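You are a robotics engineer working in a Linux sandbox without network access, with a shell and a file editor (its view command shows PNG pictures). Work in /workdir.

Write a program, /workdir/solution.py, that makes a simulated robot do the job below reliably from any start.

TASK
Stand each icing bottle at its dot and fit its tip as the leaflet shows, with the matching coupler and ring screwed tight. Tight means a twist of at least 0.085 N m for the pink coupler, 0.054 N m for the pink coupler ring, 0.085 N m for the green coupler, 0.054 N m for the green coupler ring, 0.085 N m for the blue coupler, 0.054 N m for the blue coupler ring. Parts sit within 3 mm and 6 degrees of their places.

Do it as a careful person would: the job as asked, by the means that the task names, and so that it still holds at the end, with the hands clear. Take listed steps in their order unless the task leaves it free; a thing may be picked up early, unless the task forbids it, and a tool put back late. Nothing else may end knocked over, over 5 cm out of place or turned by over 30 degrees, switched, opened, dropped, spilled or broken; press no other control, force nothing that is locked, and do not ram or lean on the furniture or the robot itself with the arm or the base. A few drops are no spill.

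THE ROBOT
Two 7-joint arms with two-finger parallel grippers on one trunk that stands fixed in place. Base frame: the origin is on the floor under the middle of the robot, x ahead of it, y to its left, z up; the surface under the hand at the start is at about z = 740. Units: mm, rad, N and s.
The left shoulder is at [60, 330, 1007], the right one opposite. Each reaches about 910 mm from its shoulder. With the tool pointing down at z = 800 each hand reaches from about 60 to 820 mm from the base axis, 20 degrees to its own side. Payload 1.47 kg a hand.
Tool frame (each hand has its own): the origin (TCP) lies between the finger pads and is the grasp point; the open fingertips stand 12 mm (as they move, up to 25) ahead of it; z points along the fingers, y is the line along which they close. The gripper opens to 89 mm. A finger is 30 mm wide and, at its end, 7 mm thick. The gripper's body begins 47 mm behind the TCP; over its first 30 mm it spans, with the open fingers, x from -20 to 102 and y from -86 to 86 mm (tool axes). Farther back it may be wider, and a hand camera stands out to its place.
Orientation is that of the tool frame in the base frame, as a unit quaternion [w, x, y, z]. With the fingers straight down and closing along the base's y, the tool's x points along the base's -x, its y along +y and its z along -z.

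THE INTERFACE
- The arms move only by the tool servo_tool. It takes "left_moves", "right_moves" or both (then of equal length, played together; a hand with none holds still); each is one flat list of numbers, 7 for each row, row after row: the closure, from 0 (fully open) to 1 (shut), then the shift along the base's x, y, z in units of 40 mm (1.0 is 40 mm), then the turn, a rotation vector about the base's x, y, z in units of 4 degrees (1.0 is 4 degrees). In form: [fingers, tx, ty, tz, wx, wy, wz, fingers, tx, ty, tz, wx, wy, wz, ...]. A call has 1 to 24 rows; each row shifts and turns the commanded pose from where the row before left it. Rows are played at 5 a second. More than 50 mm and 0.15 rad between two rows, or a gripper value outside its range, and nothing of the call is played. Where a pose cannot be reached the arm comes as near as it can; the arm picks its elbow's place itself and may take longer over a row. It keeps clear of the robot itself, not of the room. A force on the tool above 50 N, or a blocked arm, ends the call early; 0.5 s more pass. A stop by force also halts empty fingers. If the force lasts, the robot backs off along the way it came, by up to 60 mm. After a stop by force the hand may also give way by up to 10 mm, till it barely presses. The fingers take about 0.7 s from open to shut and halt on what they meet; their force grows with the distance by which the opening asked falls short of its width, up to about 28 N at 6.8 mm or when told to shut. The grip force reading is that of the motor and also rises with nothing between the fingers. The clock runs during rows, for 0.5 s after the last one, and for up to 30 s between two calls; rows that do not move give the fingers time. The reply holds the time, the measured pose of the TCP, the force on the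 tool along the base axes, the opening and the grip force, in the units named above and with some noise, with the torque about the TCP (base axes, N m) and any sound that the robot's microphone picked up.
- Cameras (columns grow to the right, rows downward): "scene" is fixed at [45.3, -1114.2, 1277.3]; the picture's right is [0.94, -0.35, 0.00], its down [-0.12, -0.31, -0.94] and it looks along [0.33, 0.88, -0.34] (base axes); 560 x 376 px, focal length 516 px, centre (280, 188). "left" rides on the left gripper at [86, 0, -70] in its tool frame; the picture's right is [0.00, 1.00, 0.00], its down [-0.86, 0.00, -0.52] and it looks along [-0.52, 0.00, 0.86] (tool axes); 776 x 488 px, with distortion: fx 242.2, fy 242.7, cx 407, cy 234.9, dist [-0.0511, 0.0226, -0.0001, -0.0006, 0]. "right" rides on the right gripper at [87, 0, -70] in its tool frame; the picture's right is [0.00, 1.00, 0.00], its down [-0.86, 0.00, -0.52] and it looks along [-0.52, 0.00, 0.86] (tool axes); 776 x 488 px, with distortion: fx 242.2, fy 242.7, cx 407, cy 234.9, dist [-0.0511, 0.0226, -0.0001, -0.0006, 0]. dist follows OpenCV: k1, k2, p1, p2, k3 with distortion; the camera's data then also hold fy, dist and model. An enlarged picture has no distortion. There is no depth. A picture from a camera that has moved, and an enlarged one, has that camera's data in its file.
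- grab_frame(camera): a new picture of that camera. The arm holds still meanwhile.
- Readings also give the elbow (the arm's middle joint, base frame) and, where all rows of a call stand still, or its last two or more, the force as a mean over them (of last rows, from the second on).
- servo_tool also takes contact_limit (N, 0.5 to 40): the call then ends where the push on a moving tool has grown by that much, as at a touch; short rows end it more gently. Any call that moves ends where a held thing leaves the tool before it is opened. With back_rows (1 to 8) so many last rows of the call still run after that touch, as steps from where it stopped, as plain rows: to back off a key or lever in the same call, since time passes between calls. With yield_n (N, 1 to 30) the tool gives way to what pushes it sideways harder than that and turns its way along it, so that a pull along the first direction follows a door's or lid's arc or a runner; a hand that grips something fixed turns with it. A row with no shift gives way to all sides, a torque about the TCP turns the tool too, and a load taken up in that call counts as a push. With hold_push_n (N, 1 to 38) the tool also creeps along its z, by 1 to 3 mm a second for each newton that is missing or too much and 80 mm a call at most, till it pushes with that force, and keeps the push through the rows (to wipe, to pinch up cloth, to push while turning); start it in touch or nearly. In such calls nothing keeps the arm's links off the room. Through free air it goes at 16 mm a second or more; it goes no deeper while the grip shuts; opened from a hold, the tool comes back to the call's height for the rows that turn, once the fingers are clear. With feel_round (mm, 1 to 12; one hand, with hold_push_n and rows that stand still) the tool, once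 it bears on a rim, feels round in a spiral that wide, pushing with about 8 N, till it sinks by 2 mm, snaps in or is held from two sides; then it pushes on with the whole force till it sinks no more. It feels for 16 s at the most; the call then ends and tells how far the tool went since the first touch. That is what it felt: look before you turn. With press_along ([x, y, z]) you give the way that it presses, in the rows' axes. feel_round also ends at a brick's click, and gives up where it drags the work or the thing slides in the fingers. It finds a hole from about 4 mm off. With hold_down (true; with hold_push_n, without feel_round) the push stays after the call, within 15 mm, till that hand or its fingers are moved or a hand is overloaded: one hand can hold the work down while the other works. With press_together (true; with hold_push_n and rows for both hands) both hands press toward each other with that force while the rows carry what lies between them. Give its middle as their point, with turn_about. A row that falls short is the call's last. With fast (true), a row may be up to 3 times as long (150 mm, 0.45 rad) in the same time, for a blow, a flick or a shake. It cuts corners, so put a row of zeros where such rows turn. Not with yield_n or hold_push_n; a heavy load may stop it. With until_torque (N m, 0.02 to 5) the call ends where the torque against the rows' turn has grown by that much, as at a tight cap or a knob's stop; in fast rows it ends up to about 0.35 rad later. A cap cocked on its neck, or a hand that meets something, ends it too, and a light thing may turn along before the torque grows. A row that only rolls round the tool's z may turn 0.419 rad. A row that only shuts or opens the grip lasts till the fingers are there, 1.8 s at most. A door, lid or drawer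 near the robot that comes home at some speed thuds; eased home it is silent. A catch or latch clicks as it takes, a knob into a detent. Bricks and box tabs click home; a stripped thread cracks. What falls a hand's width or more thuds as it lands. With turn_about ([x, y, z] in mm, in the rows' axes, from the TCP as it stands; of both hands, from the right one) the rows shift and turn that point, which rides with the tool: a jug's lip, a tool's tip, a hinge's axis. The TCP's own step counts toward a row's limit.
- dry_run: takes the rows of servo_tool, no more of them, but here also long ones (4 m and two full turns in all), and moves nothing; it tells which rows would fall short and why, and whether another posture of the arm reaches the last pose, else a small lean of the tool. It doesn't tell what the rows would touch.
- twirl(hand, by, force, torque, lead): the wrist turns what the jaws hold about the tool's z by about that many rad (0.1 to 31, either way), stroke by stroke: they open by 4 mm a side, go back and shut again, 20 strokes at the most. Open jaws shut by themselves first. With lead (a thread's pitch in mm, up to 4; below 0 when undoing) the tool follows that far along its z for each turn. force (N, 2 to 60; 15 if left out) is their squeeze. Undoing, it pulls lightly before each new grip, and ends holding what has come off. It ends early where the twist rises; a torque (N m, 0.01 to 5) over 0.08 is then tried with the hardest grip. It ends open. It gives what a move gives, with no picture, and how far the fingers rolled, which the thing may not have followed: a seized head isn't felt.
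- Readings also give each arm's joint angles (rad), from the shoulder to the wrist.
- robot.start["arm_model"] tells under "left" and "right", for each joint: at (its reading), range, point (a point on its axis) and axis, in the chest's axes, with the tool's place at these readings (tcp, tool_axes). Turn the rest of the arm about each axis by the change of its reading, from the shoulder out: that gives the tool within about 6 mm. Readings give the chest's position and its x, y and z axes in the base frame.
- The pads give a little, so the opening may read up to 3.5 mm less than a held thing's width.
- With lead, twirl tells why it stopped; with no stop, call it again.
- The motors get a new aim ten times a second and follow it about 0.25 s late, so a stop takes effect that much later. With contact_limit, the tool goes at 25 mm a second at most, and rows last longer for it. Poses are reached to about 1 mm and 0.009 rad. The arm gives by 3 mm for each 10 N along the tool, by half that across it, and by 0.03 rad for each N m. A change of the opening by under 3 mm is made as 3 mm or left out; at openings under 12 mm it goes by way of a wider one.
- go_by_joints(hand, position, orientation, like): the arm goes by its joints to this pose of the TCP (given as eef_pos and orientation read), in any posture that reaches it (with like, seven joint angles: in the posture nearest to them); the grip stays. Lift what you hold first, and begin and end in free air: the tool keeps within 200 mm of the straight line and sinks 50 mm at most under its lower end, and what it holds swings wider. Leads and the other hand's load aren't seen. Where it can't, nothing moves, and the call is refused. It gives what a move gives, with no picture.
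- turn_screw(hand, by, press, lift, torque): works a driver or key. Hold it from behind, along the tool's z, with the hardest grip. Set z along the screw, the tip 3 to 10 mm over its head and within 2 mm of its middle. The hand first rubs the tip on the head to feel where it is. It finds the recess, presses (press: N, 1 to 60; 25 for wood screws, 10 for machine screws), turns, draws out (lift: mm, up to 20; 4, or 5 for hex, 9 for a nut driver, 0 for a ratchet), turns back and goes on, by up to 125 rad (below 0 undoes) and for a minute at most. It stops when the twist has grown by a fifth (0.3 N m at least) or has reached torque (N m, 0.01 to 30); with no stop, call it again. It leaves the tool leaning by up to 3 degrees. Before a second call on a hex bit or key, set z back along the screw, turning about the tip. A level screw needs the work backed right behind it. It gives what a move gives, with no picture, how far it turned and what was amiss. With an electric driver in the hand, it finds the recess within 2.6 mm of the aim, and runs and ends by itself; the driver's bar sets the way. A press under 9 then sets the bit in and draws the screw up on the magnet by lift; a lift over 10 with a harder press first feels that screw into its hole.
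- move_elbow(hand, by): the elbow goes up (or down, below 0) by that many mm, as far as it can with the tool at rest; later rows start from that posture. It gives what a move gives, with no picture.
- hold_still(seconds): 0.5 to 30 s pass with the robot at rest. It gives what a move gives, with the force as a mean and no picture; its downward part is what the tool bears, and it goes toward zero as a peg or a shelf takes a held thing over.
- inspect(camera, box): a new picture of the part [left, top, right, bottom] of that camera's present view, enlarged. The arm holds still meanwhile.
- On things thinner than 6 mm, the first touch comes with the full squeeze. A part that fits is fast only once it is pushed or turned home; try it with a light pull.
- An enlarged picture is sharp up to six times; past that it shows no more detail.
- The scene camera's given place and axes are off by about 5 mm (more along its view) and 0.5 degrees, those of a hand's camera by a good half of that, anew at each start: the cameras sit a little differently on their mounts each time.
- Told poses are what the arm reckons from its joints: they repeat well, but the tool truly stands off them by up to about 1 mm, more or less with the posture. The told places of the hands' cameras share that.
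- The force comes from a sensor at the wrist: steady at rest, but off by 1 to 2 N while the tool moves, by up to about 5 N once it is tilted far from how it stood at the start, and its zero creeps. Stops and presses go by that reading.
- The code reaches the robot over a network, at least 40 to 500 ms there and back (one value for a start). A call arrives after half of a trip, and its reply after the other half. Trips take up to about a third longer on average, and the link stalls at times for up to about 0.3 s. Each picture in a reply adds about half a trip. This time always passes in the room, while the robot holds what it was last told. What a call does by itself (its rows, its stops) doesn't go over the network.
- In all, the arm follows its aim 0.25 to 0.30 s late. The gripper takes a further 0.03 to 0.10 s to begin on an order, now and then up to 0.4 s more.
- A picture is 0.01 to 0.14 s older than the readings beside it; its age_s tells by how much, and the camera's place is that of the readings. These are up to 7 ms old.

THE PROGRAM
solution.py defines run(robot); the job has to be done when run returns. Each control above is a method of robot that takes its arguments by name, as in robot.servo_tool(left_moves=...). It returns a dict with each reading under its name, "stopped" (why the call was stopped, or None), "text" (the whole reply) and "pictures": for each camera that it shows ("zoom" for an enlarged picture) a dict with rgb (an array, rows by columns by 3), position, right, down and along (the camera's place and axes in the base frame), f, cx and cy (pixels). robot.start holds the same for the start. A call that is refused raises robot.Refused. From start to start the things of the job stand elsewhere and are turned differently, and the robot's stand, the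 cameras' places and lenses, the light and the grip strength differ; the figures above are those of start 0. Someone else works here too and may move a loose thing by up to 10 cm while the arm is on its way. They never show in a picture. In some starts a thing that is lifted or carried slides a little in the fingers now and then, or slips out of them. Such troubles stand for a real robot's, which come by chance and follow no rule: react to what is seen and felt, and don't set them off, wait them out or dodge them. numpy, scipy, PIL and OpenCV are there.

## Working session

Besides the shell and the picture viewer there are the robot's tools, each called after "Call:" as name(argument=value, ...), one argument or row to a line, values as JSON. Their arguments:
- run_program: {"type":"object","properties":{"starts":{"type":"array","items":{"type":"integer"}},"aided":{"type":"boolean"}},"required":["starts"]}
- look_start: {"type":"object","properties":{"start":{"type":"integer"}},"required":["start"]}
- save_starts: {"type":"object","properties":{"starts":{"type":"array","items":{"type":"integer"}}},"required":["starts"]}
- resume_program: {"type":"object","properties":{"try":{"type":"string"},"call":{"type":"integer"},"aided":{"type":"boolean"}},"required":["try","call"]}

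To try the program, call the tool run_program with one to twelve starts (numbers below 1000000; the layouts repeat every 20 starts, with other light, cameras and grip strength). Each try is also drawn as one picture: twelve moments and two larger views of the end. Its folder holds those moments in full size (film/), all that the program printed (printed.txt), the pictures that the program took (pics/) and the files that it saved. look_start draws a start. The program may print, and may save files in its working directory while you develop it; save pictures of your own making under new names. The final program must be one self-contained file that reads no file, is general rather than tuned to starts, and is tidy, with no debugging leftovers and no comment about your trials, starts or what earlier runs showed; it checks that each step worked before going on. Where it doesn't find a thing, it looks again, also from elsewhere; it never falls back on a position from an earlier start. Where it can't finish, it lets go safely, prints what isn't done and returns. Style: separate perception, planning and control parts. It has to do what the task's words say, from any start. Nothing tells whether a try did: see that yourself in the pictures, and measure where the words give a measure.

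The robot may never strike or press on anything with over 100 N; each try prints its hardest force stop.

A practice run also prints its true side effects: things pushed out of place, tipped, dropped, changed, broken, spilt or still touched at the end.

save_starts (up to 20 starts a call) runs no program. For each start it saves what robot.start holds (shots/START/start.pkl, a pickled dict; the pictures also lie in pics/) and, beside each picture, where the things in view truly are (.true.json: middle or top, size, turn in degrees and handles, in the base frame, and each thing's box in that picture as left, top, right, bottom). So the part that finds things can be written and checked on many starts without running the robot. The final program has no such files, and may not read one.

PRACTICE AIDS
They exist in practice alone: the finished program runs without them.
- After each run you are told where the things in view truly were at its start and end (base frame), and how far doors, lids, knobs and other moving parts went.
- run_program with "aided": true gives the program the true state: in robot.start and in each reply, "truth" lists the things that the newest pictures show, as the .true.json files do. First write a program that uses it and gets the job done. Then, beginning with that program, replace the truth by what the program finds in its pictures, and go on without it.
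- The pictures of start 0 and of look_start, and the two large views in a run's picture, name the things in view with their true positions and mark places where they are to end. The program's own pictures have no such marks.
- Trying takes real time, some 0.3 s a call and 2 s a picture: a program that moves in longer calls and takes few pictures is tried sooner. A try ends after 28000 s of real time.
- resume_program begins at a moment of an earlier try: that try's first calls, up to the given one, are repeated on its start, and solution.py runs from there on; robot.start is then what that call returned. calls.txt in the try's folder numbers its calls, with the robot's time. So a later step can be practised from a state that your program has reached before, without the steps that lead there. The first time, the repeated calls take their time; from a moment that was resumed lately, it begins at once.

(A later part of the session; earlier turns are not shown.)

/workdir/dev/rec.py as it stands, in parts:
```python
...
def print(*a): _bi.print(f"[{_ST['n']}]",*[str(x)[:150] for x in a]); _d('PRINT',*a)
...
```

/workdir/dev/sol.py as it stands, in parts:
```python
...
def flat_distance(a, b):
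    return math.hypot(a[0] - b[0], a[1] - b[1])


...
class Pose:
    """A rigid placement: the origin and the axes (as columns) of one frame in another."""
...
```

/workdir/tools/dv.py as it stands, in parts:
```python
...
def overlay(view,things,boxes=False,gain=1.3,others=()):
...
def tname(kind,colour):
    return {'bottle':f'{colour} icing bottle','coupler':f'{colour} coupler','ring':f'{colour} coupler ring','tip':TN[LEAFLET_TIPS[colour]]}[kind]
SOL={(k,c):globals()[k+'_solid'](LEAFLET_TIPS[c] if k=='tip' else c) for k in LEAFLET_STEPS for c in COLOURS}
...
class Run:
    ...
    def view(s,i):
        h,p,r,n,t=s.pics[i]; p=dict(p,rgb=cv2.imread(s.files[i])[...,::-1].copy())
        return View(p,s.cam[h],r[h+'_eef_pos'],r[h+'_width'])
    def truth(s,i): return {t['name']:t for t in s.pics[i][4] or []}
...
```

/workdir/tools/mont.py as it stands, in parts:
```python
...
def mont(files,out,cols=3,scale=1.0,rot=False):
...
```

```bash
cd /workdir && cat dev/drop.py dev/rec.py dev/story.sh tools/build.py tools/dv.py; cat dev/t25.py
```

```text
# ---- development drop hook: lets some parts fall on purpose ----
Job.ATTEMPTS=10
_tr=Job.travel; _DR={}
_PLAN=dict(bottle=1,coupler=1,tip=3,ring=2)
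def _travel(s,goal,part=None):
    if 'rng' not in _DR:
        r=_DR['rng']=np.random.default_rng(int(abs(s.arms['left'].robot.start['left_eef_pos'][0]*1000+s.arms['right'].robot.start['right_eef_pos'][1]*77)))
        _DR['todo']={(st,COLOURS[i]) for st in LEAFLET_STEPS for i in r.permutation(3)[:_PLAN[st]]}
    r=_DR['rng']
    if part is not None and (part.step,part.colour) in _DR['todo']:
        _DR['todo'].remove((part.step,part.colour)); arm=s.arm; P=s.planner; pts=P.obstacles(without=part)
        mode=r.choice([0,1,2]) if part.paint!='steel' else 0
        if mode==1:
            way=P.route(arm.side,arm.stance,goal,arm.width,part,arm.hold); s.go(way[:1])
            st=arm._steps(way[1:-1],36,0.13); k=r.integers(0,max(len(st)-2,1))
            if k: arm._play(st[:k])
            arm.opening=part.kind.width+8; arm._play(st[k:k+4])
        else:
            for _ in range(500):
                if mode==0 or _>400: place=part.middle+(goal.point-part.middle)*r.uniform(0,.6)+r.normal(0,30,3)
                else: place=s.scene.stand_pose.outward([r.uniform(-130,130),r.choice([-1,1])*(50+r.uniform(20,40)+(25 if part.step=='bottle' else 0)),0])
                place[2]=TABLE+r.uniform(60,90)+(35 if part.step=='bottle' else 0)
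                g=Stance(place,arm.reach.outward(place)+r.uniform(-2,2),r.choice([-.75,.8,1.1,1.3]))
                if s.scene.on_stand(place,15) or P.effort(arm.side,g,part.kind.width+14,pts)>30 or min(flat_distance(place,o.middle) for o in s.scene.placed(part))<50: continue
                try: _tr(s,g,part); break
                except Trouble as e:
                    if 'no clear' not in str(e): raise
            arm.set_opening(part.kind.width+14)
        arm._play([arm.stance]*3); arm.set_opening(0)
        raise Trouble(f'DEV DROP {mode}')
    return _tr(s,goal,part)
Job.travel=_travel
# ---- development recorder ----
import pickle as _pk, time as _tm, traceback as _tb, builtins as _bi
_LOG=[]; _EP=[]; _T={}; _ST=dict(n=0,t=0.0,pics=0); _DETAIL=open('detail.txt','w')
_TN={'gold':'gold star tip','copper':'copper leaf tip','steel':'steel round tip'}
def _tname(p): return {'bottle':f'{p.colour} icing bottle','coupler':f'{p.colour} coupler','ring':f'{p.colour} coupler ring','tip':_TN.get(p.paint)}[p.step]
def _d(*a): _bi.print(f"[{_ST['n']} {_ST['t']:.0f}s]",*a,file=_DETAIL,flush=True)
def print(*a): _bi.print(f"[{_ST['n']}]",*[str(x)[:150] for x in a]); _d('PRINT',*a)
np.set_printoptions(suppress=True,precision=1,linewidth=200)
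class _Rec:
    def __init__(s,robot):
        s._r=robot; s.start=robot.start; s.Refused=robot.Refused
        for t in robot.start.get('truth') or []: _T[t['name']]=t
    def __getattr__(s,name):
        def call(**k):
            try: r=getattr(s._r,name)(**k)
            except s.Refused as e:
                _LOG.append((name,k,str(e))); _d('REFUSED',name,e); raise
            _ST['n']+=1; _ST['t']=r.get('time',_ST['t'])
            for t in r.get('truth') or []: _T[t['name']]=dict(t,call=_ST['n'])
            e={a:b for a,b in r.items() if a!='pictures'}; e['pictures']={}
            for c,p in (r.get('pictures') or {}).items():
                p['index']=_ST['pics']; _ST['pics']+=1
                e['pictures'][c]={a:b for a,b in p.items() if a!='rgb'}
            _LOG.append((name,k,e))
            if r.get('stopped') and 'as much as was asked' not in r['stopped'] and name!='twirl': _d('STOP',name,r['stopped'])
            if name=='dry_run' and 'every row is in reach' not in r['text']: _d('DRY',r['text'][:300].replace('\n',' '))
            if name=='twirl': h=k['hand']; _d('twirl',k['by'],r['fingers rolled'],r.get('strokes'),r['stopped'],r[h+'_eef_pos'],r[h+'_wrist_force'],r[h+'_torque'])
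            if k.get('contact_limit') and r.get('stopped'):
                h='left' if 'left_moves' in k else 'right'; _d('touch',r[h+'_eef_pos'],r[h+'_wrist_force'])
            if name=='go_by_joints': h=k['hand']; _d('tuck',h,np.array(r[h+'_elbow']),np.round(r[h+'_joint angles'],1),np.round(k['like'],1))
            extra=[l for l in r['text'].split('\n') if 'sound' in l or 'heard' in l]
            if extra: _d('SOUND',extra)
            return r
        return call
_vi=View.__init__
def _vinit(s,picture,camera,tcp,width): _vi(s,picture,camera,tcp,width); s.index=picture.get('index'); s.width=width
View.__init__=_vinit
def _pp(p): return (p.origin,p.axes)
def _watch(name):
    f=globals()[name]
    def g(view,part,pose,others,*a):
        m=f(view,part,pose,others,*a); t=_T.get(_tname(part)); err=''
        if t and t.get('call')==_ST['n']:
            mid=m.pose.outward(UP*part.solid.height/2); err=f"err {view.hand.axes.T@(mid-t['centre'])} tilt {t['tilt']}"
        else: t=None
        if view.focal[0]>250:
            _d(name,part.name,f'pic {view.index} e{m.edges:.2f} p{m.paint:.2f} s{m.seen:.2f} moved',view.hand.axes.T@(m.pose.origin-pose.origin),np.degrees(view.hand.axes.T@rotation_vector(m.pose.axes@pose.axes.T)),err)
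        names={id(p.solid):(p.step,p.colour) for p in _ST['job'].scene.parts}
        _EP.append(dict(f=name,pic=view.index,width=view.width,side=_ST['job'].arm.side,part=(part.step,part.colour),pose=_pp(pose),others=[(names.get(id(b)),_pp(p)) for b,p in others],args=a,result=_pp(m.pose),score=(m.edges,m.paint,m.seen),truth=t,call=_ST['n']))
        return m
    globals()[name]=g
for _n in ('match_near','match_held','match_seated','match_gripped'): _watch(_n)
def _trace(name,show):
    f=getattr(Job,name)
    def g(s,*a,**k):
        _ST['job']=s; t0=_tm.process_time(); r=f(s,*a,**k); _d(name,show(s,r,*a),f'cpu {_tm.process_time()-t0:.1f}'); return r
    setattr(Job,name,g)
def _st(s): return f'{s.point} h{math.degrees(s.heading):.0f} t{math.degrees(s.tilt):.0f}'
_trace('choose',lambda s,r,p:f'{p.name} {r.grasp.side} {_st(r.grasp.stance)} o{r.grasp.opening:.0f} true={r.grasp.true} -> {_st(r.setting)} home={bool(r.berth)} c{r.cost:.1f}')
_trace('check_stand',lambda s,r:' '.join(p.name for p in s.scene.stack_tops()))
_trace('survey',lambda s,r,a:f'wall {s.scene.wall} '+' '.join(f"{p.name}:"+('MISSING' if p.pose is None else (f"{flat_distance(p.middle,_T[_tname(p)]['centre']):.0f}" if _tname(p) in _T else 'ok')) for p in s.scene.parts))
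_trace('search',lambda s,r,p:f"{p.name} {p.middle} lean {math.degrees(p.pose.lean):.0f} truth {[(_T.get(_tname(p)) or {}).get(k) for k in ('centre','tilt')]}")
_trace('advance',lambda s,r,p:f'{p.name} done={p.done}')
_run=run
def run(robot):
    try: _run(_Rec(robot))
    except Exception:
        _bi.print(_tb.format_exc()[-900:]); _d(_tb.format_exc())
    j=_ST.get('job'); _bi.print(f"calls {_ST['n']} time {_ST['t']:.0f}")
    cams={s:(_pp(a.camera.correction),a.camera.cast) for s,a in j.arms.items()}
    start={a:b for a,b in robot.start.items() if a!='pictures'}; start['pictures']={c:dict(p) for c,p in robot.start['pictures'].items()}
    _pk.dump(dict(start=start,log=_LOG,episodes=_EP,cams=cams,colours=list(j.scene.stand.places) if j.scene.stand else None),open('log.pkl','wb'))
#!/bin/bash
# condensed story of troubles in a run folder
for d in "$@"; do echo == $d; grep -E "PRINT|search|choose|advance|Trace" $d/detail.txt | awk '/PRINT/{f=1} f{print} /done=True/{f=0}' | awk '/choose/{c=$0;next} {if(c&&c!~/home=True/)print c; c=""; if($0!~/done=False/)print}' | sed -E "s/cpu.*//; s/ [0-9]+s\]/]/; s/ +/ /g; s/\.[0-9]//g; s/PRINT //; s/home=False //" | uniq -f1 | cut -c1-130; done
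import sys,glob
def build(extra=(),out='/workdir/solution.py'):
    s=''.join(open(f).read() for f in sorted(glob.glob('/workdir/src/*.py'))).rstrip()+'\n'
    for f in extra: s+='\n\n'+open(f).read()
    open(out,'w').write(s)
if __name__=='__main__': build(sys.argv[1:])
import sys,pickle,glob,time,re
sys.path[:0]=['/workdir/tools','/workdir/dev']
from build import build
build(out='/workdir/dev/sol.py')
from sol import *
from mont import mont
np.set_printoptions(suppress=True,precision=2,linewidth=170)
def tool_pose(r,side):
    w,x,y,z=r[side+'_orientation']; return Pose(r[side+'_eef_pos'],Rotation.from_quat([x,y,z,w]).as_matrix())
def overlay(view,things,boxes=False,gain=1.3,others=()):
    im=np.ascontiguousarray(np.clip(view.rgb*gain,0,255).astype('u1'))
    for body,pose in things:
        p,n,l=edge_probes(view,body,pose,others)
        for q,nn,ll in zip(view.project(p),n,l):
            t=np.array([nn[1],-nn[0]])*ll*.25
            cv2.line(im,tuple(((q-t)*16).astype(int)),tuple(((q+t)*16).astype(int)),(255,255,0),1,cv2.LINE_AA,4)
    if boxes:
        c=view.clear(); im[cv2.morphologyEx(c,cv2.MORPH_GRADIENT,np.ones((2,2)))>0]=(0,255,255)
    return im
TN={'gold':'gold star tip','copper':'copper leaf tip','steel':'steel round tip'}
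def tname(kind,colour):
    return {'bottle':f'{colour} icing bottle','coupler':f'{colour} coupler','ring':f'{colour} coupler ring','tip':TN[LEAFLET_TIPS[colour]]}[kind]
SOL={(k,c):globals()[k+'_solid'](LEAFLET_TIPS[c] if k=='tip' else c) for k in LEAFLET_STEPS for c in COLOURS}
def tpose(t): return Pose.upright([*t['centre'][:2],t['foot_top_z'][0]],math.radians(t['yaw']))
def survey_logs(): return sorted(glob.glob('/workdir/runs/01[1-4]_start3*/log.pkl'),key=lambda f:f.split('start')[1])
def load_survey(f,cal=True):
    S,L=pickle.load(open(f,'rb')); T={}
    for t in S['truth']: T[t['name']]=t
    for e in L:
        for t in e['reply']['truth']: T[t['name']]=t
    cams={s:Camera(S['pictures'][s],tool_pose(S,s)) for s in ('left','right')}
    V={s:[View(e['pic'],cams[s],e['reply'][s+'_eef_pos'],88.9) for e in L if e['side']==s] for s in cams}
    import os; cf=f.replace('log.pkl','cal2.pkl')
    for s in cams: level_colours(cams[s],V[s])
    if cal:
        if os.path.exists(cf):
            for s,(o,a) in pickle.load(open(cf,'rb')).items(): cams[s].correction=Pose(o,a)
        else:
            for s in cams: assert calibrate(cams[s],V[s])
            pickle.dump({s:(c.correction.origin,c.correction.axes) for s,c in cams.items()},open(cf,'wb'))
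    return S,cams,V,T
class Run:
    def __init__(s,d):
        import os
        s.d=d; L=pickle.load(open(d+'/log.pkl','rb')); s.__dict__.update(L); S=s.start
        s.cam={h:Camera(S['pictures'][h],tool_pose(S,h)) for h in ('left','right')}
        for h,(c,cast) in s.cams.items(): s.cam[h].correction=Pose(*c); s.cam[h].cast=cast
        files=sorted((f for f in glob.glob(d+'/pics/*.png')),key=lambda f:int(os.path.basename(f).split('_')[0]))
        s.files=files; s.pics={}; last=S; n=0
        for name,k,e in s.log:
            if isinstance(e,str): continue
            n+=1
            if 'left_eef_pos' in e: last=e
            for c,p in e['pictures'].items(): s.pics[p['index']]=(k['camera'],p,last,n,e.get('truth'))
        s.files=files[len(files)-len(s.pics):]
        s.stand=StandBody(s.colours) if s.colours else None
    def recalibrate(s):
        for h,c in s.cam.items():
            c.correction=Pose(); calibrate(c,[s.view(i) for i in range(12) if s.pics[i][0]==h])
    def view(s,i):
        h,p,r,n,t=s.pics[i]; p=dict(p,rgb=cv2.imread(s.files[i])[...,::-1].copy())
        return View(p,s.cam[h],r[h+'_eef_pos'],r[h+'_width'])
    def truth(s,i): return {t['name']:t for t in s.pics[i][4] or []}
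    def episode(s,e):
        part=Part(*e['part']); others=[(SOL[k] if k else s.stand,Pose(*p)) for k,p in e['others']]
        return s.view(e['pic']),part,Pose(*e['pose']),others
from scenes import *
import collections
rng=np.random.default_rng(int(sys.argv[1])); D=scenes(); tally=collections.Counter(); N=int(sys.argv[2])
def case():
    i=rng.integers(20); sc,P=make(D[i]); k=rng.integers(12)
    for p in sc.parts[:k]: p.pose=sc.seat(p); p.mounted=True
    p=sc.parts[k]; pts=P.obstacles(without=p); lean=math.radians(rng.choice([*p.kind.lying,*p.kind.lying,0]))
    a,b=p.middle,sc.seat(p).origin; mode=rng.integers(2)
    while True:
        place=a+(b-a)*rng.uniform()+rng.normal(0,50,3); place[2]=TABLE; yaw=rng.uniform(0,6.28)
        if sc.on_stand(place,3): continue
        p.pose=p.resting(place,yaw,lean); gap=cKDTree(pts).query(p.skin)[0].min()
        if any(sc.on_stand(x,0) for x in p.skin[::5]) or gap<3 or any(flat_distance(place,o.middle)<o.solid.radius+p.solid.radius for o in sc.placed(without=p)): continue
        if mode==0 or gap<7: return i,sc,P,p,gap
        if rng.uniform()<.003: mode=0
for n in range(N):
    i,sc,P,p,gap=case(); stances={s:P.parking(s) for s in P.reaches}; busy='left' if p.middle[1]>0 else 'right'; t0=time.time()
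    head=f'L{i} {p.name} {p.middle[:2].round()} lean{math.degrees(p.pose.lean):.0f} gap{gap:.0f}'; out=[]; ok=False; worst=0
    for step in range(8):
        t1=time.time(); plan=next(P.transfers(p,stances,busy),None); worst=max(worst,time.time()-t1)
        if not plan:
            out.append('NOPLAN'); pts=P.obstacles(without=p); c=sc.stand_pose.inward(p.middle)
            out.append(f"local {c[:2].round()} yaw {math.degrees(wrapped(bearing(p.pose.axes[:,2])-sc.stand_pose.yaw)):.0f} true {len(cheapest(P.true_grasps(p,pts)))} rough {len(cheapest(P.rough_grasps(p,pts)))} near "+str([(o.name,round(flat_distance(o.middle,p.middle))) for o in sc.placed(p) if flat_distance(o.middle,p.middle)<75])+f' fix {cKDTree(sc.fixtures).query(p.middle)[0]:.0f}'); break
        g=plan.grasp; hold=g.stance.pose.inverse()@p.pose
        try:
            s,o=P.overlook(p,busy); tag='O'; P.route(s,stances[s],o,89); stances[s]=o
            stances['left' if g.side=='right' else 'right']=P.parking('left' if g.side=='right' else 'right'); busy=g.side
            tag='A'; P.route(busy,stances[busy],g.stance.shifted(UP*(p.solid.height-p.kind.grip+35)),g.opening)
            tag='C'; P.route(busy,g.stance,plan.setting.shifted(UP*((plan.berth.lead_in if plan.berth else 0)+22)),p.kind.width,p,hold)
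        except Trouble: out.append('NOROUTE'+tag+' '+st(g.stance)+'>'+st(plan.setting)); break
        stances[busy]=plan.setting.shifted(UP*50)
        if plan.berth: ok=True; break
        q=plan.setting.pose@hold; mid=q.outward(UP*p.solid.height/2); before=p.pose.lean
        lean=0 if q.lean<math.radians(p.kind.rights+1) else min(np.radians(p.kind.lying),key=lambda l:abs(l-q.lean))
        p.pose=p.resting(np.array([*mid[:2],TABLE]),bearing(q.axes[:,2])+(0 if g.true else rng.uniform(-.7,.7)),lean)
        out.append(('P' if not g.true else 'S' if abs(before-lean)<.1 else 'R')+busy[0]+(f'{math.degrees(g.stance.tilt):.0f}>{math.degrees(plan.setting.tilt):.0f}/{math.degrees(q.lean):.0f}' if abs(before-lean)>.1 else ''))
    tally[''.join(o[0] for o in out)+('' if ok else ' FAIL')]+=1
    if not ok or worst>8 or len(out)>3 or len(sys.argv)>3: print(head,out,ok,round(worst,1),flush=True)
print(tally)
```

```bash
cd /workdir && python tools/build.py && grep -c "DEV DROP" solution.py; wc -l solution.py
```

```text
0
1934 solution.py
```

Call:
run_program(
  starts=[501,502],
)

```text
start 501: the program ran to its end; ended at 829 s after 338 calls; force stops 0; side effects: none; picture: runs/022_start501/film.png
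truly, at the start (base frame, mm): icing bottle stand middle [470.0, -122.0, 758.0], turned -9.0 degrees; pink icing bottle middle [423.0, 32.0, 787.0], turned -74.0 degrees; gold star tip middle [588.0, -405.0, 757.0], turned -41.0 degrees; green icing bottle middle [536.0, 312.0, 787.0], turned -3.0 degrees; copper leaf tip middle [497.0, -296.0, 757.0], turned -55.0 degrees; blue icing bottle middle [559.0, 50.0, 787.0], turned -115.0 degrees; steel round tip middle [444.0, -229.0, 757.0], turned 73.0 degrees; pink coupler middle [309.0, 100.0, 757.0], turned 111.0 degrees; pink coupler ring middle [445.0, -421.0, 746.0], turned -121.0 degrees; green coupler middle [501.0, 164.0, 757.0], turned -52.0 degrees; green coupler ring middle [300.0, -487.0, 746.0], turned -92.0 degrees; blue coupler middle [321.0, 271.0, 757.0], turned -85.0 degrees; blue coupler ring middle [313.0, -252.0, 746.0], turned 138.0 degrees; icing bottle leaflet middle [761.0, -41.0, 873.0], turned -80.0 degrees
truly, at the end (base frame, mm): icing bottle stand middle [470.0, -122.0, 758.0], turned -9.0 degrees; pink icing bottle middle [388.0, -99.0, 793.0], turned -100.0 degrees; gold star tip middle [388.0, -99.0, 870.0], turned -47.0 degrees; green icing bottle middle [472.0, -113.0, 793.0], turned -9.0 degrees; copper leaf tip middle [472.0, -113.0, 870.0], turned -45.0 degrees; blue icing bottle middle [556.0, -126.0, 793.0], turned -100.0 degrees; steel round tip middle [556.0, -126.0, 870.0], turned 111.0 degrees; pink coupler middle [388.0, -99.0, 846.0], turned 116.0 degrees; pink coupler ring middle [388.0, -99.0, 852.0], turned -118.0 degrees; green coupler middle [472.0, -113.0, 846.0], turned -58.0 degrees; green coupler ring middle [472.0, -113.0, 852.0], turned -91.0 degrees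; blue coupler middle [556.0, -126.0, 846.0], turned -86.0 degrees; blue coupler ring middle [556.0, -126.0, 852.0], turned 128.0 degrees; icing bottle leaflet middle [761.0, -41.0, 873.0], turned -80.0 degrees
All three bottles are fitted.

start 502: the program ran to its end; ended at 862 s after 360 calls; force stops 0; side effects: none; picture: runs/022_start502/film.png
truly, at the start (base frame, mm): icing bottle stand middle [658.0, -124.0, 758.0], turned 86.0 degrees; pink icing bottle middle [820.0, 121.0, 787.0], turned -137.0 degrees; gold star tip middle [604.0, -521.0, 757.0], turned 136.0 degrees; green icing bottle middle [783.0, 218.0, 787.0], turned 26.0 degrees; copper leaf tip middle [705.0, -338.0, 757.0], turned -114.0 degrees; blue icing bottle middle [704.0, 97.0, 787.0], turned 33.0 degrees; steel round tip middle [646.0, -465.0, 757.0], turned -16.0 degrees; pink coupler middle [533.0, -40.0, 757.0], turned -149.0 degrees; pink coupler ring middle [516.0, -268.0, 746.0], turned 119.0 degrees; green coupler middle [452.0, 80.0, 757.0], turned 84.0 degrees; green coupler ring middle [583.0, -426.0, 746.0], turned -105.0 degrees; blue coupler middle [618.0, 104.0, 757.0], turned 159.0 degrees; blue coupler ring middle [633.0, -310.0, 746.0], turned 174.0 degrees
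truly, at the end (base frame, mm): icing bottle stand middle [658.0, -124.0, 758.0], turned 86.0 degrees; pink icing bottle middle [642.0, -208.0, 793.0], turned -96.0 degrees; gold star tip middle [642.0, -208.0, 870.0], turned 131.0 degrees; green icing bottle middle [648.0, -123.0, 793.0], turned -96.0 degrees; copper leaf tip middle [648.0, -123.0, 870.0], turned -109.0 degrees; blue icing bottle middle [655.0, -39.0, 793.0], turned -7.0 degrees; steel round tip middle [655.0, -39.0, 870.0], turned -9.0 degrees; pink coupler middle [642.0, -208.0, 846.0], turned -156.0 degrees; pink coupler ring middle [642.0, -208.0, 852.0], turned 121.0 degrees; green coupler middle [648.0, -123.0, 846.0], turned 86.0 degrees; green coupler ring middle [648.0, -123.0, 852.0], turned -91.0 degrees; blue coupler middle [655.0, -39.0, 846.0], turned 160.0 degrees; blue coupler ring middle [655.0, -39.0, 852.0], turned 180.0 degrees; icing bottle leaflet middle [859.0, -221.0, 873.0], turned -89.0 degrees
copper tip: it does not look right between the fingers
All three bottles are fitted.
```

```bash
cd /workdir && grep -nE "copper" runs/021_start429/detail.txt | sed -E "s/ +/ /g" | cut -c1-190 | head -60; ls runs/022_start502 | head; cat tools/mont.py dev/mont.py 2>/dev/null | head -30
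```

```text
4:[28 43s] survey wall 480.0 pink bottle:1 green bottle:0 blue bottle:0 pink coupler:1 green coupler:0 blue coupler:0 gold tip:0 copper tip:1 steel tip:2 pink ring:1 green ring:0 blue ring:1
109:[236 426s] choose copper tip right [ 533.6 -378.7 768. ] h-21 t0 o36 true=True -> [ 454.7 -138.1 881. ] h26 t0 home=True c13.9 cpu 0.3
110:[239 431s] match_near copper tip pic 83 e0.61 p0.80 s0.23 moved [ 0.3 0.5 -0. ] [ 0.1 -0.6 -156.1] err [-0.5 -0.5 0. ] tilt 0
111:[239 431s] PRINT copper tip: it is not where it was
114:[245 438s] match_seated copper tip pic 87 e0.24 p0.00 s0.82 moved [-0. 2.2 3.4] [ 0.3 0.2 -89.9] err [ 198.8 161.8 -108.6] tilt 0
115:[245 438s] check_stand gold tip green coupler copper tip cpu 0.6
116:[280 515s] PRINT copper tip: it is not to be seen
120:[287 526s] match_seated copper tip pic 107 e0.22 p0.00 s0.82 moved [-0.3 2.3 4.7] [ 0.7 0. -83.8] err [ 198.9 161.9 -106.6] tilt 0
121:[287 526s] check_stand gold tip green coupler copper tip cpu 0.7
122:[293 540s] match_near copper tip pic 110 e0.18 p0.00 s0.94 moved [-6.3 -7.1 -0. ] [ 0.2 -0.1 -24.9] err [169.7 296.2 0.1] tilt 0
123:[293 540s] match_near copper tip pic 110 e0.25 p0.00 s1.00 moved [-2.1 3. -0. ] [34.1 19.7 6.9] err [170.4 309.4 9.1] tilt 0
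124:[301 562s] match_near copper tip pic 113 e0.61 p0.89 s0.91 moved [-1. -1.3 0. ] [ -0. -0. -11.9] err [-0.5 -0.6 0. ] tilt 0
125:[301 562s] match_near copper tip pic 113 e0.62 p0.89 s0.91 moved [-0.1 0. 0. ] [-0. -0. -1.4] err [-0.5 -0.5 0. ] tilt 0
126:[301 562s] search copper tip [ 533.6 -379.4 757. ] lean 0 truth [[534.0, -380.0, 757.0], 0] cpu 3.9
127:[302 562s] choose copper tip right [ 533.6 -379.4 768. ] h-21 t0 o36 true=True -> [ 454.7 -138.1 881. ] h26 t0 home=True c13.7 cpu 0.2
128:[305 565s] match_near copper tip pic 115 e0.56 p0.86 s0.62 moved [ 0.7 -0.1 0. ] [-0. -0. -5.1] err [ 0.1 -0.5 0. ] tilt 0
129:[306 565s] choose copper tip right [ 534.3 -379.5 768. ] h-21 t0 o36 true=True -> [ 454.7 -138.1 881. ] h26 t0 home=True c15.3 cpu 0.3
130:[314 577s] match_gripped copper tip pic 116 e0.00 p0.00 s0.00 moved [-2.4 0.1 -0. ] [ 0. -0.1 -163.2] err [-2.7 -1.3 0. ] tilt 1
131:[314 577s] PRINT copper tip: it does not look right between the fingers
135:[322 587s] choose copper tip right [ 534.3 -379.5 768. ] h129 t0 o36 true=True -> [ 454.7 -138.1 881. ] h116 t0 home=True c16.3 cpu 0.3
136:[325 591s] match_near copper tip pic 121 e0.56 p0.84 s0.86 moved [-0.7 -0. -0. ] [ 0.7 -0. -165.4] err [0.3 1.1 0. ] tilt 0
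137:[326 591s] choose copper tip right [ 534.7 -380.1 768. ] h129 t0 o36 true=True -> [ 454.7 -138.1 881. ] h116 t0 home=True c16.2 cpu 0.3
138:[333 602s] match_gripped copper tip pic 122 e0.43 p0.64 s0.90 moved [ 0.6 -0. 0. ] [ 0.8 -0. -170.1] err [0.1 0.5 0. ] tilt 1
139:[338 609s] PRINT copper tip: DEV DROP 1
142:[345 614s] match_seated copper tip pic 126 e0.22 p0.00 s0.82 moved [-0. 0.9 5. ] [ 0.4 0. -78.4] err [ 134.9 102.9 -116.2] tilt 102
143:[345 614s] check_stand gold tip green coupler copper tip cpu 0.6
144:[349 623s] match_near copper tip pic 128 e0.49 p0.60 s0.98 moved [ 0.5 0.7 -0. ] [19.7 -0.6 1. ] err [ 0.7 -0.5 0. ] tilt 102
145:[349 623s] match_near copper tip pic 128 e0.54 p0.62 s0.97 moved [ 0.2 0. -0. ] [127.8 -7.7 22.5] err [ 0.9 -0.6 0. ] tilt 102
146:[349 623s] search copper tip [ 511. -295.9 748. ] lean 100 truth [[511.0, -297.0, 748.0], 102] cpu 1.6
147:[350 623s] choose copper tip right [ 506.5 -304.7 768.7] h63 t0 o36 true=True -> [333.6 -7.5 768.6] h50 t0 home=False c13.3 cpu 0.1
148:[353 625s] match_near copper tip pic 130 e0.54 p0.61 s0.97 moved [ 0. -0.2 0. ] [-0. -0. -0.2] err [ 0.9 -0.7 0. ] tilt 102
149:[354 625s] choose copper tip right [ 506.3 -304.6 768.7] h63 t0 o36 true=True -> [333.6 -7.5 768.6] h50 t0 home=False c13.2 cpu 0.2
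150:[361 636s] match_gripped copper tip pic 131 e0.50 p0.32 s0.96 moved [ 0.9 -0.4 -0. ] [0. 0. 0.] err [ 0.9 -0.7 0. ] tilt 102
152:[365 647s] advance copper tip done=False cpu 2.9
153:[369 652s] match_near copper tip pic 133 e0.54 p0.55 s0.97 moved [ 1. 0.5 -0. ] [127.8 -2.9 21.3] err [-0.1 -0.9 0. ] tilt 101
154:[369 652s] match_near copper tip pic 133 e0.54 p0.55 s0.97 moved [ 0.3 0.1 -0. ] [127.9 -4.7 22. ] err [-0.1 -0.9 0. ] tilt 101
155:[369 652s] search copper tip [339.3 -2.5 748. ] lean 100 truth [[340.0, -3.0, 748.0], 101] cpu 1.1
157:[372 659s] choose copper tip left [337.5 -4.6 771. ] h-130 t45 o36 true=True -> [325.6 -18.6 771.3] h-130 t-30 home=False c36.0 cpu 0.2
159:[376 666s] match_near copper tip pic 135 e0.54 p0.65 s1.00 moved [ 0.1 -0.4 0.1] [-89.8 -0.2 -63.3] err [0.1 0.7 0.2] tilt 101
160:[377 666s] choose copper tip left [337.5 -4.9 771. ] h-130 t45 o36 true=True -> [325.8 -19.1 771.3] h-130 t-30 home=False c34.0 cpu 0.0
161:[384 676s] match_gripped copper tip pic 136 e0.52 p0.56 s0.99 moved [-0.8 -1. -0.8] [-48.2 0.6 -35.3] err [-0.7 0.1 -0.6] tilt 100
163:[388 687s] advance copper tip done=False cpu 2.3
164:[392 694s] match_near copper tip pic 138 e0.64 p0.72 s0.97 moved [ 0.3 -0.2 -0. ] [-157.4 0.9 27.9] err [-0.2 0.3 0. ] tilt 101
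165:[392 694s] match_near copper tip pic 138 e0.68 p0.70 s0.97 moved [-0. 0.1 0. ] [-147.7 1. 26.5] err [-0.3 0.2 0. ] tilt 101
166:[392 694s] search copper tip [355. 12.3 748. ] lean 100 truth [[355.0, 12.0, 748.0], 101] cpu 1.2
167:[393 694s] choose copper tip left [353.4 10. 771. ] h-126 t45 o36 true=True -> [342.7 -4.9 771.3] h-126 t-30 home=False c34.0 cpu 0.0
168:[396 698s] match_near copper tip pic 140 e0.60 p0.68 s1.00 moved [-0.2 0. -0.2] [-0. 0. 0.] err [-0.4 0.2 -0.3] tilt 101
169:[397 698s] choose copper tip left [353.5 10.3 771. ] h-126 t45 o36 true=True -> [342.8 -4.7 771.3] h-126 t-30 home=False c34.0 cpu 0.0
170:[405 709s] match_gripped copper tip pic 141 e0.55 p0.52 s1.00 moved [-0.3 0.1 -0.3] [-8. 0. -5.9] err [-0.1 -0.2 -0.1] tilt 102
171:[409 720s] advance copper tip done=False cpu 1.9
172:[413 726s] match_near copper tip pic 143 e0.51 p0.56 s0.98 moved [ 1.1 -0.3 -0. ] [49.3 0.1 8.6] err [-0.4 -0.5 0. ] tilt 101
173:[413 726s] match_near copper tip pic 143 e0.60 p0.55 s0.98 moved [ 0.1 -0. -0. ] [59.1 -0.2 10. ] err [-0.4 -0.5 0. ] tilt 101
174:[413 726s] search copper tip [361.7 31.6 748. ] lean 100 truth [[362.0, 31.0, 748.0], 101] cpu 1.1
175:[414 726s] choose copper tip left [352.1 33.7 768.7] h-12 t0 o36 true=True -> [461.4 104.8 768.6] h-29 t0 home=False c12.8 cpu 0.2
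176:[417 729s] match_near copper tip pic 145 e0.49 p0.55 s0.97 moved [ 0. -0.2 -0. ] [167.7 0.8 28.8] err [-0.4 -0.4 0. ] tilt 101
177:[418 729s] choose copper tip left [352.1 33.8 768.7] h-13 t0 o36 true=True -> [461.4 104.8 768.6] h-29 t0 home=False c12.8 cpu 0.2
178:[426 740s] match_gripped copper tip pic 146 e0.57 p0.31 s0.94 moved [ 0.2 -0.1 -0. ] [ 9.9 -0. 1.2] err [0. 0.3 0. ] tilt 101
180:[430 750s] advance copper tip done=False cpu 2.3
181:[434 754s] match_near copper tip pic 148 e0.53 p0.55 s0.97 moved [ 0.8 0.2 -0. ] [118.2 -0.3 20.3] err [-0.4 -0.5 0. ] tilt 101
182:[434 754s] match_near copper tip pic 148 e0.57 p0.57 s0.97 moved [-0.3 -0.2 0. ] [108.5 -2.8 19.9] err [-0.1 -0.6 0. ] tilt 101
calls.txt
film
film.png
pics
printed.txt
solution.py
import sys
from PIL import Image
def mont(files,out,cols=3,scale=1.0,rot=False):
    ims=[Image.open(f).convert('RGB') if isinstance(f,str) else Image.fromarray(f) for f in files]
    if rot: ims=[i.rotate(180) for i in ims]
    w=max(i.width for i in ims); h=max(i.height for i in ims)
    rows=(len(ims)+cols-1)//cols
    M=Image.new('RGB',(w*cols,h*rows))
    for k,i in enumerate(ims): M.paste(i,((k%cols)*w,(k//cols)*h))
    if scale!=1: M=M.resize((int(M.width*scale),int(M.height*scale)),Image.LANCZOS)
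    M.save(out)
if __name__=='__main__':
    mont(sys.argv[4:],sys.argv[1],int(sys.argv[2]),float(sys.argv[3]))
```

```bash
cd /workdir && cat dev/eps.py dev/ev.py dev/stats.py; ls runs | awk -F_ '{print $1}' | uniq -c | tr '\n' ' '; du -sh runs; df -h . | tail -1
```

```text
import sys; sys.path.insert(0,'/workdir/tools')
from dv import *
from collections import defaultdict
G=defaultdict(list)
for d in sorted(sum((glob.glob(a) for a in sys.argv[1:]),[])):
    R=Run(d)
    for e in R.episodes:
        h,p,r,n,_=R.pics[e['pic']]
        if p['f']<250: continue
        part=Part(*e['part']); mid=Pose(*e['result']).outward(UP*part.solid.height/2)
        err=tool_pose(r,h).axes.T@(mid-e['truth']['centre']) if e['truth'] else np.full(3,np.nan)
        mode=e['f'][6:]+('-base' if e['f']=='match_near' and e['args'][0]==4 else '')
        if not np.linalg.norm(err)>15: G[mode,part.step if part.step!='tip' else part.paint].append([*e['score'],*err])
for k in sorted(G):
    a=np.array(G[k]); print(f'{k[0]:10}{k[1]:8}{len(a):3} e',np.percentile(a[:,0],[0,10,50]),'p',np.percentile(a[:,1],[0,10,50]),'s',a[:,2].min().round(2),'err',np.nanmean(a[:,3:],0).round(1),np.nanstd(a[:,3:],0).round(1),np.nanmax(np.abs(a[:,3:]),0).round(1))
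import sys; sys.path.insert(0,'/workdir/tools')
from dv import *
import sol
from collections import defaultdict
"""re-run episodes: ev.py glob modes steps"""
G=defaultdict(list); rng=np.random.default_rng(0)
for d in sorted(glob.glob(sys.argv[1])):
    R=Run(d); lasthold={}
    for e in R.episodes:
        h,p,r,n,_=R.pics[e['pic']]; mode=e['f'][6:]
        if p['f']<250 or not e['truth'] or e['part'][0] not in sys.argv[3]: continue
        if mode not in sys.argv[2]: continue
        v,part,pose,others=R.episode(e); mid=lambda P:P.outward(UP*part.solid.height/2)
        c=np.array(e['truth']['centre'])
        if np.linalg.norm(mid(pose)-c)>12: continue
        cases=[(mode+('-base' if mode=='near' and e['args'][0]==4 else ''),pose)]
        if mode=='held':
            if e['truth']['tilt']>1 or np.linalg.norm(mid(pose)-c)>1.7: continue
            cases.append(('slid',pose.shifted(UP*rng.uniform(1.5,6))))
        for m_,P in cases:
            m=getattr(sol,e['f'])(v,part,P,others,*e['args']); err=v.hand.axes.T@(mid(m.pose)-c)
            G[m_,part.step if part.step!='tip' else part.paint].append([m.edges,m.paint,m.seen,*err,math.degrees(np.linalg.norm(rotation_vector(m.pose.axes@P.axes.T)[:2]))])
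            if np.abs(err).max()>2 or not convincing(m): print(d,e['pic'],m_,part.name,f'{m.edges:.2f} {m.paint:.2f}',err.round(1))
for k in sorted(G):
    a=np.array(G[k]); print(f'{k[0]:10}{k[1]:8}{len(a):3} e',np.percentile(a[:,0],[0,50]),'p',np.percentile(a[:,1],[0,50]),'err',np.mean(a[:,3:6],0).round(1),np.std(a[:,3:6],0).round(1),'sw',a[:,6].max().round(1))
import sys; sys.path.insert(0,'/workdir/tools')
from dv import *
from collections import defaultdict
"""events: slides / moves from truth; usage stats.py glob"""
names={tname(*k):k for k in SOL}; names['icing bottle stand']=None
for d in sorted(glob.glob(sys.argv[1])):
    L=pickle.load(open(d+'/log.pkl','rb')); n=0; last={}; held={}; out=[]; r=L['start']; shut={'left':0,'right':0}
    for name,k,e in L['log']:
        if isinstance(e,str): continue
        n+=1
        if 'left_eef_pos' in e: r=e
        else: continue
        for h in shut:
            if h+'_moves' in k and name=='servo_tool': shut[h]=k[h+'_moves'][-7]>.99
        for t in e.get('truth') or []:
            if t['name'] not in names: continue
            c=np.array(t['centre']); nm=t['name']; near=None
            for h in shut:
                P=tool_pose(r,h)
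                if np.linalg.norm(P.inward(c))<45: near=h; loc=P.inward(c)
            if near and shut[near] and r[near+'_width']>10:
                if nm in held and (np.abs(loc-held[nm][0]).max()>1.9 or abs(t['tilt']-held[nm][1])>3): out.append(f'[{n}] slide {nm} {(loc-held[nm][0]).round(1)} tilt {held[nm][1]}->{t["tilt"]} z{c[2]:.0f} {"touch" if k.get("contact_limit") else ""}'); held[nm]=(loc,t['tilt'])
                held.setdefault(nm,(loc,t['tilt']))
            else:
                if nm in last and np.linalg.norm(c-last[nm]['centre'])>9 and not near: out.append(f'[{n}] {"DROP" if nm in held else "moved"} {nm} {last[nm]["centre"]}->{t["centre"]} tilt {t["tilt"]} yaw {last[nm]["yaw"]}->{t["yaw"]}')
                held.pop(nm,None)
            last[nm]=t
    print(d,*out,sep='\n   ')
      1 002      12 003       1 004       1 005       1 006       1 007       1 008       1 009      10 010       1 011       1 012      10 013       8 014       1 015       6 016       1 017      12 018       6 019       1 020       4 021       2 022 3.0G	runs
/dev/vda        252G  4.5G   77G   6% /
```

```bash
cd /workdir && cat > dev/show.py <<'EOF'
import sys; sys.path.insert(0,'/workdir/tools')
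from dv import *
"""show.py dir scale cols pics... : pictures with the episode's result laid over"""
R=Run(sys.argv[1]); ims=[]
for i in map(int,sys.argv[4:]):
    es=[e for e in R.episodes if e['pic']==abs(i)]
    v=R.view(abs(i))
    im=overlay(v,[(SOL[e['part']],Pose(*e['result'])) for e in es[-1:] if i>0],boxes=True)
    cv2.putText(im,str(abs(i)),(5,25),0,.8,(255,0,0),2); ims.append(im)
mont(ims,'/workdir/view/a.png',int(sys.argv[3]),float(sys.argv[2]))
EOF
python dev/show.py runs/021_start429 0.6 2 82 83 115 116; sed -n 95,108p runs/021_start429/detail.txt | cut -c1-170
```

```text
[209 389s] match_seated green coupler pic 74 e0.64 p0.98 s0.88 moved [0.3 0.6 1.3] [0. 0. 0.] err [0.5 0.4 1.8] tilt 0
[209 389s] check_stand pink coupler gold tip green coupler cpu 0.5
[213 398s] match_near gold tip pic 76 e0.64 p0.89 s0.91 moved [ 2.7 -1.1 -0. ] [ 0.  -0.   6.4] err [-0.2 -1.1  0. ] tilt 0
[213 398s] match_near gold tip pic 76 e0.64 p0.89 s0.91 moved [-0.1 -0.   0. ] [-0.   0.  -0.1] err [-0.2 -1.1  0. ] tilt 0
[213 398s] search gold tip [ 538.7 -280.9  757. ] lean 0 truth [[539.0, -282.0, 757.0], 0] cpu 1.1
[214 398s] choose gold tip right [ 538.7 -280.9  768. ] h6 t0 o36 true=True -> [496.9 -64.3 881. ] h16 t0 home=True c14.5 cpu 0.3
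[217 400s] match_near gold tip pic 78 e0.64 p0.91 s0.92 moved [ 0.3  0.2 -0. ] [-0.   0.  -0.1] err [ 0.1 -0.9 -0. ] tilt 0
[218 400s] choose gold tip right [ 539.  -281.1  768. ] h6 t0 o36 true=True -> [496.9 -64.3 881. ] h16 t0 home=True c14.4 cpu 0.3
[226 412s] match_gripped gold tip pic 79 e0.42 p0.72 s0.90 moved [0.  0.3 0. ] [-0.   0.  -6.3] err [ 0.1 -0.7 -0. ] tilt 1
[228 416s] match_held gold tip pic 80 e0.46 p0.71 s0.90 moved [-0.1  0.1 -0. ] [ 0. -0.  0.] err [-0.1 -1.  -0. ] tilt 1
[228 416s] match_near pink coupler pic 80 e0.62 p0.97 s0.88 moved [-0.2  0.5 -0. ] [0. 0. 0.] err [-0.2 -0.2  0.5] tilt 0
[232 423s] touch [496.8, -65.0, 881.3] [-0.5, 0.0, 1.0]
[235 426s] match_seated gold tip pic 81 e0.64 p0.81 s0.92 moved [ 0.1  0.8 -0.2] [ -0.5   0.  -36.4] err [-0.5 -1.2 -0.2] tilt 0
[235 426s] advance gold tip done=True cpu 3.0
```

View /workdir/view/a.png

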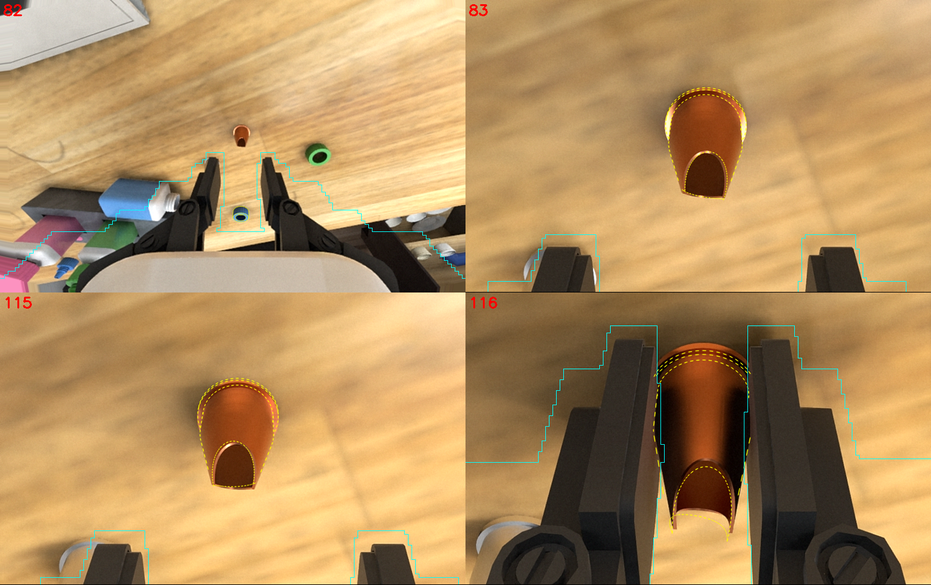

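```bash
cd /workdir && cat > dev/t26.py <<'EOF'
import sys; sys.path.insert(0,'/workdir/tools')
from dv import *
R=Run(sys.argv[1])
for i in map(int,sys.argv[2:]):
    for e in R.episodes:
        if e['pic']==i:
            T=R.truth(i)
            print(i,e['f'],e['part'],np.round(e['score'],2),e['result'][0])
            for k,p in e['others']:
                if k and tname(*k) in T:
                    d=flat_distance(p[0],T[tname(*k)]['centre'])
                    if d>4: print('    off',k,p[0],T[tname(*k)]['centre'])
EOF
python dev/t26.py runs/021_start429 82 83 114 115 116
```

```text
82 match_near ('bottle', 'blue') [0.8  0.82 0.63] [ 510.63 -162.28  762.  ]
82 match_near ('tip', 'green') [0.52 0.81 0.91] [ 534.54 -379.59  740.  ]
    off ('bottle', 'blue') [ 511.62 -162.72  762.  ] [489.0, -205.0, 762.0]
82 match_near ('tip', 'blue') [0.27 0.   0.24] [ 499.86 -322.86  740.  ]
    off ('bottle', 'blue') [ 511.62 -162.72  762.  ] [489.0, -205.0, 762.0]
82 match_near ('ring', 'pink') [0. 0. 0.] [ 336.18 -383.04  740.  ]
    off ('bottle', 'blue') [ 511.62 -162.72  762.  ] [489.0, -205.0, 762.0]
    off ('tip', 'blue') [ 534.92 -380.61  740.  ] [503.0, -322.0, 757.0]
82 match_near ('ring', 'green') [0.69 0.89 1.  ] [ 468.09 -465.3   740.  ]
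    off ('bottle', 'blue') [ 511.62 -162.72  762.  ] [489.0, -205.0, 762.0]
    off ('tip', 'blue') [ 534.92 -380.61  740.  ] [503.0, -322.0, 757.0]
82 match_near ('ring', 'blue') [0.69 0.8  1.  ] [ 377.91 -317.47  740.  ]
    off ('bottle', 'blue') [ 511.62 -162.72  762.  ] [489.0, -205.0, 762.0]
    off ('tip', 'blue') [ 534.92 -380.61  740.  ] [503.0, -322.0, 757.0]
83 match_near ('tip', 'green') [0.61 0.8  0.23] [ 533.72 -379.33  740.  ]
    off ('bottle', 'blue') [ 511.62 -162.72  762.  ] [489.0, -205.0, 762.0]
    off ('tip', 'blue') [ 534.92 -380.61  740.  ] [503.0, -322.0, 757.0]
114 match_near ('bottle', 'blue') [0.81 0.82 0.68] [ 510.73 -162.17  762.  ]
114 match_near ('tip', 'green') [0.54 0.94 0.91] [ 534.14 -379.16  740.  ]
    off ('bottle', 'blue') [ 511.62 -162.72  762.  ] [489.0, -205.0, 762.0]
114 match_near ('tip', 'blue') [0.49 0.65 0.3 ] [ 502.77 -320.29  740.  ]
    off ('bottle', 'blue') [ 511.62 -162.72  762.  ] [489.0, -205.0, 762.0]
114 match_near ('ring', 'pink') [0. 0. 0.] [ 336.18 -383.04  740.  ]
    off ('bottle', 'blue') [ 511.62 -162.72  762.  ] [489.0, -205.0, 762.0]
    off ('tip', 'blue') [ 534.84 -379.77  740.  ] [503.0, -322.0, 757.0]
114 match_near ('ring', 'green') [0.7  0.89 1.  ] [ 468.07 -465.66  740.  ]
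    off ('bottle', 'blue') [ 511.62 -162.72  762.  ] [489.0, -205.0, 762.0]
    off ('tip', 'blue') [ 534.84 -379.77  740.  ] [503.0, -322.0, 757.0]
114 match_near ('ring', 'blue') [0.69 0.84 1.  ] [ 377.95 -317.38  740.  ]
    off ('bottle', 'blue') [ 511.62 -162.72  762.  ] [489.0, -205.0, 762.0]
    off ('tip', 'blue') [ 534.84 -379.77  740.  ] [503.0, -322.0, 757.0]
115 match_near ('tip', 'green') [0.56 0.86 0.62] [ 534.26 -379.55  740.  ]
    off ('bottle', 'blue') [ 511.62 -162.72  762.  ] [489.0, -205.0, 762.0]
    off ('tip', 'blue') [ 534.84 -379.77  740.  ] [503.0, -322.0, 757.0]
116 match_gripped ('tip', 'green') [0. 0. 0.] [ 532.   -378.83  740.  ]
    off ('bottle', 'blue') [ 511.62 -162.72  762.  ] [489.0, -205.0, 762.0]
    off ('tip', 'blue') [ 534.84 -379.77  740.  ] [503.0, -322.0, 757.0]
```

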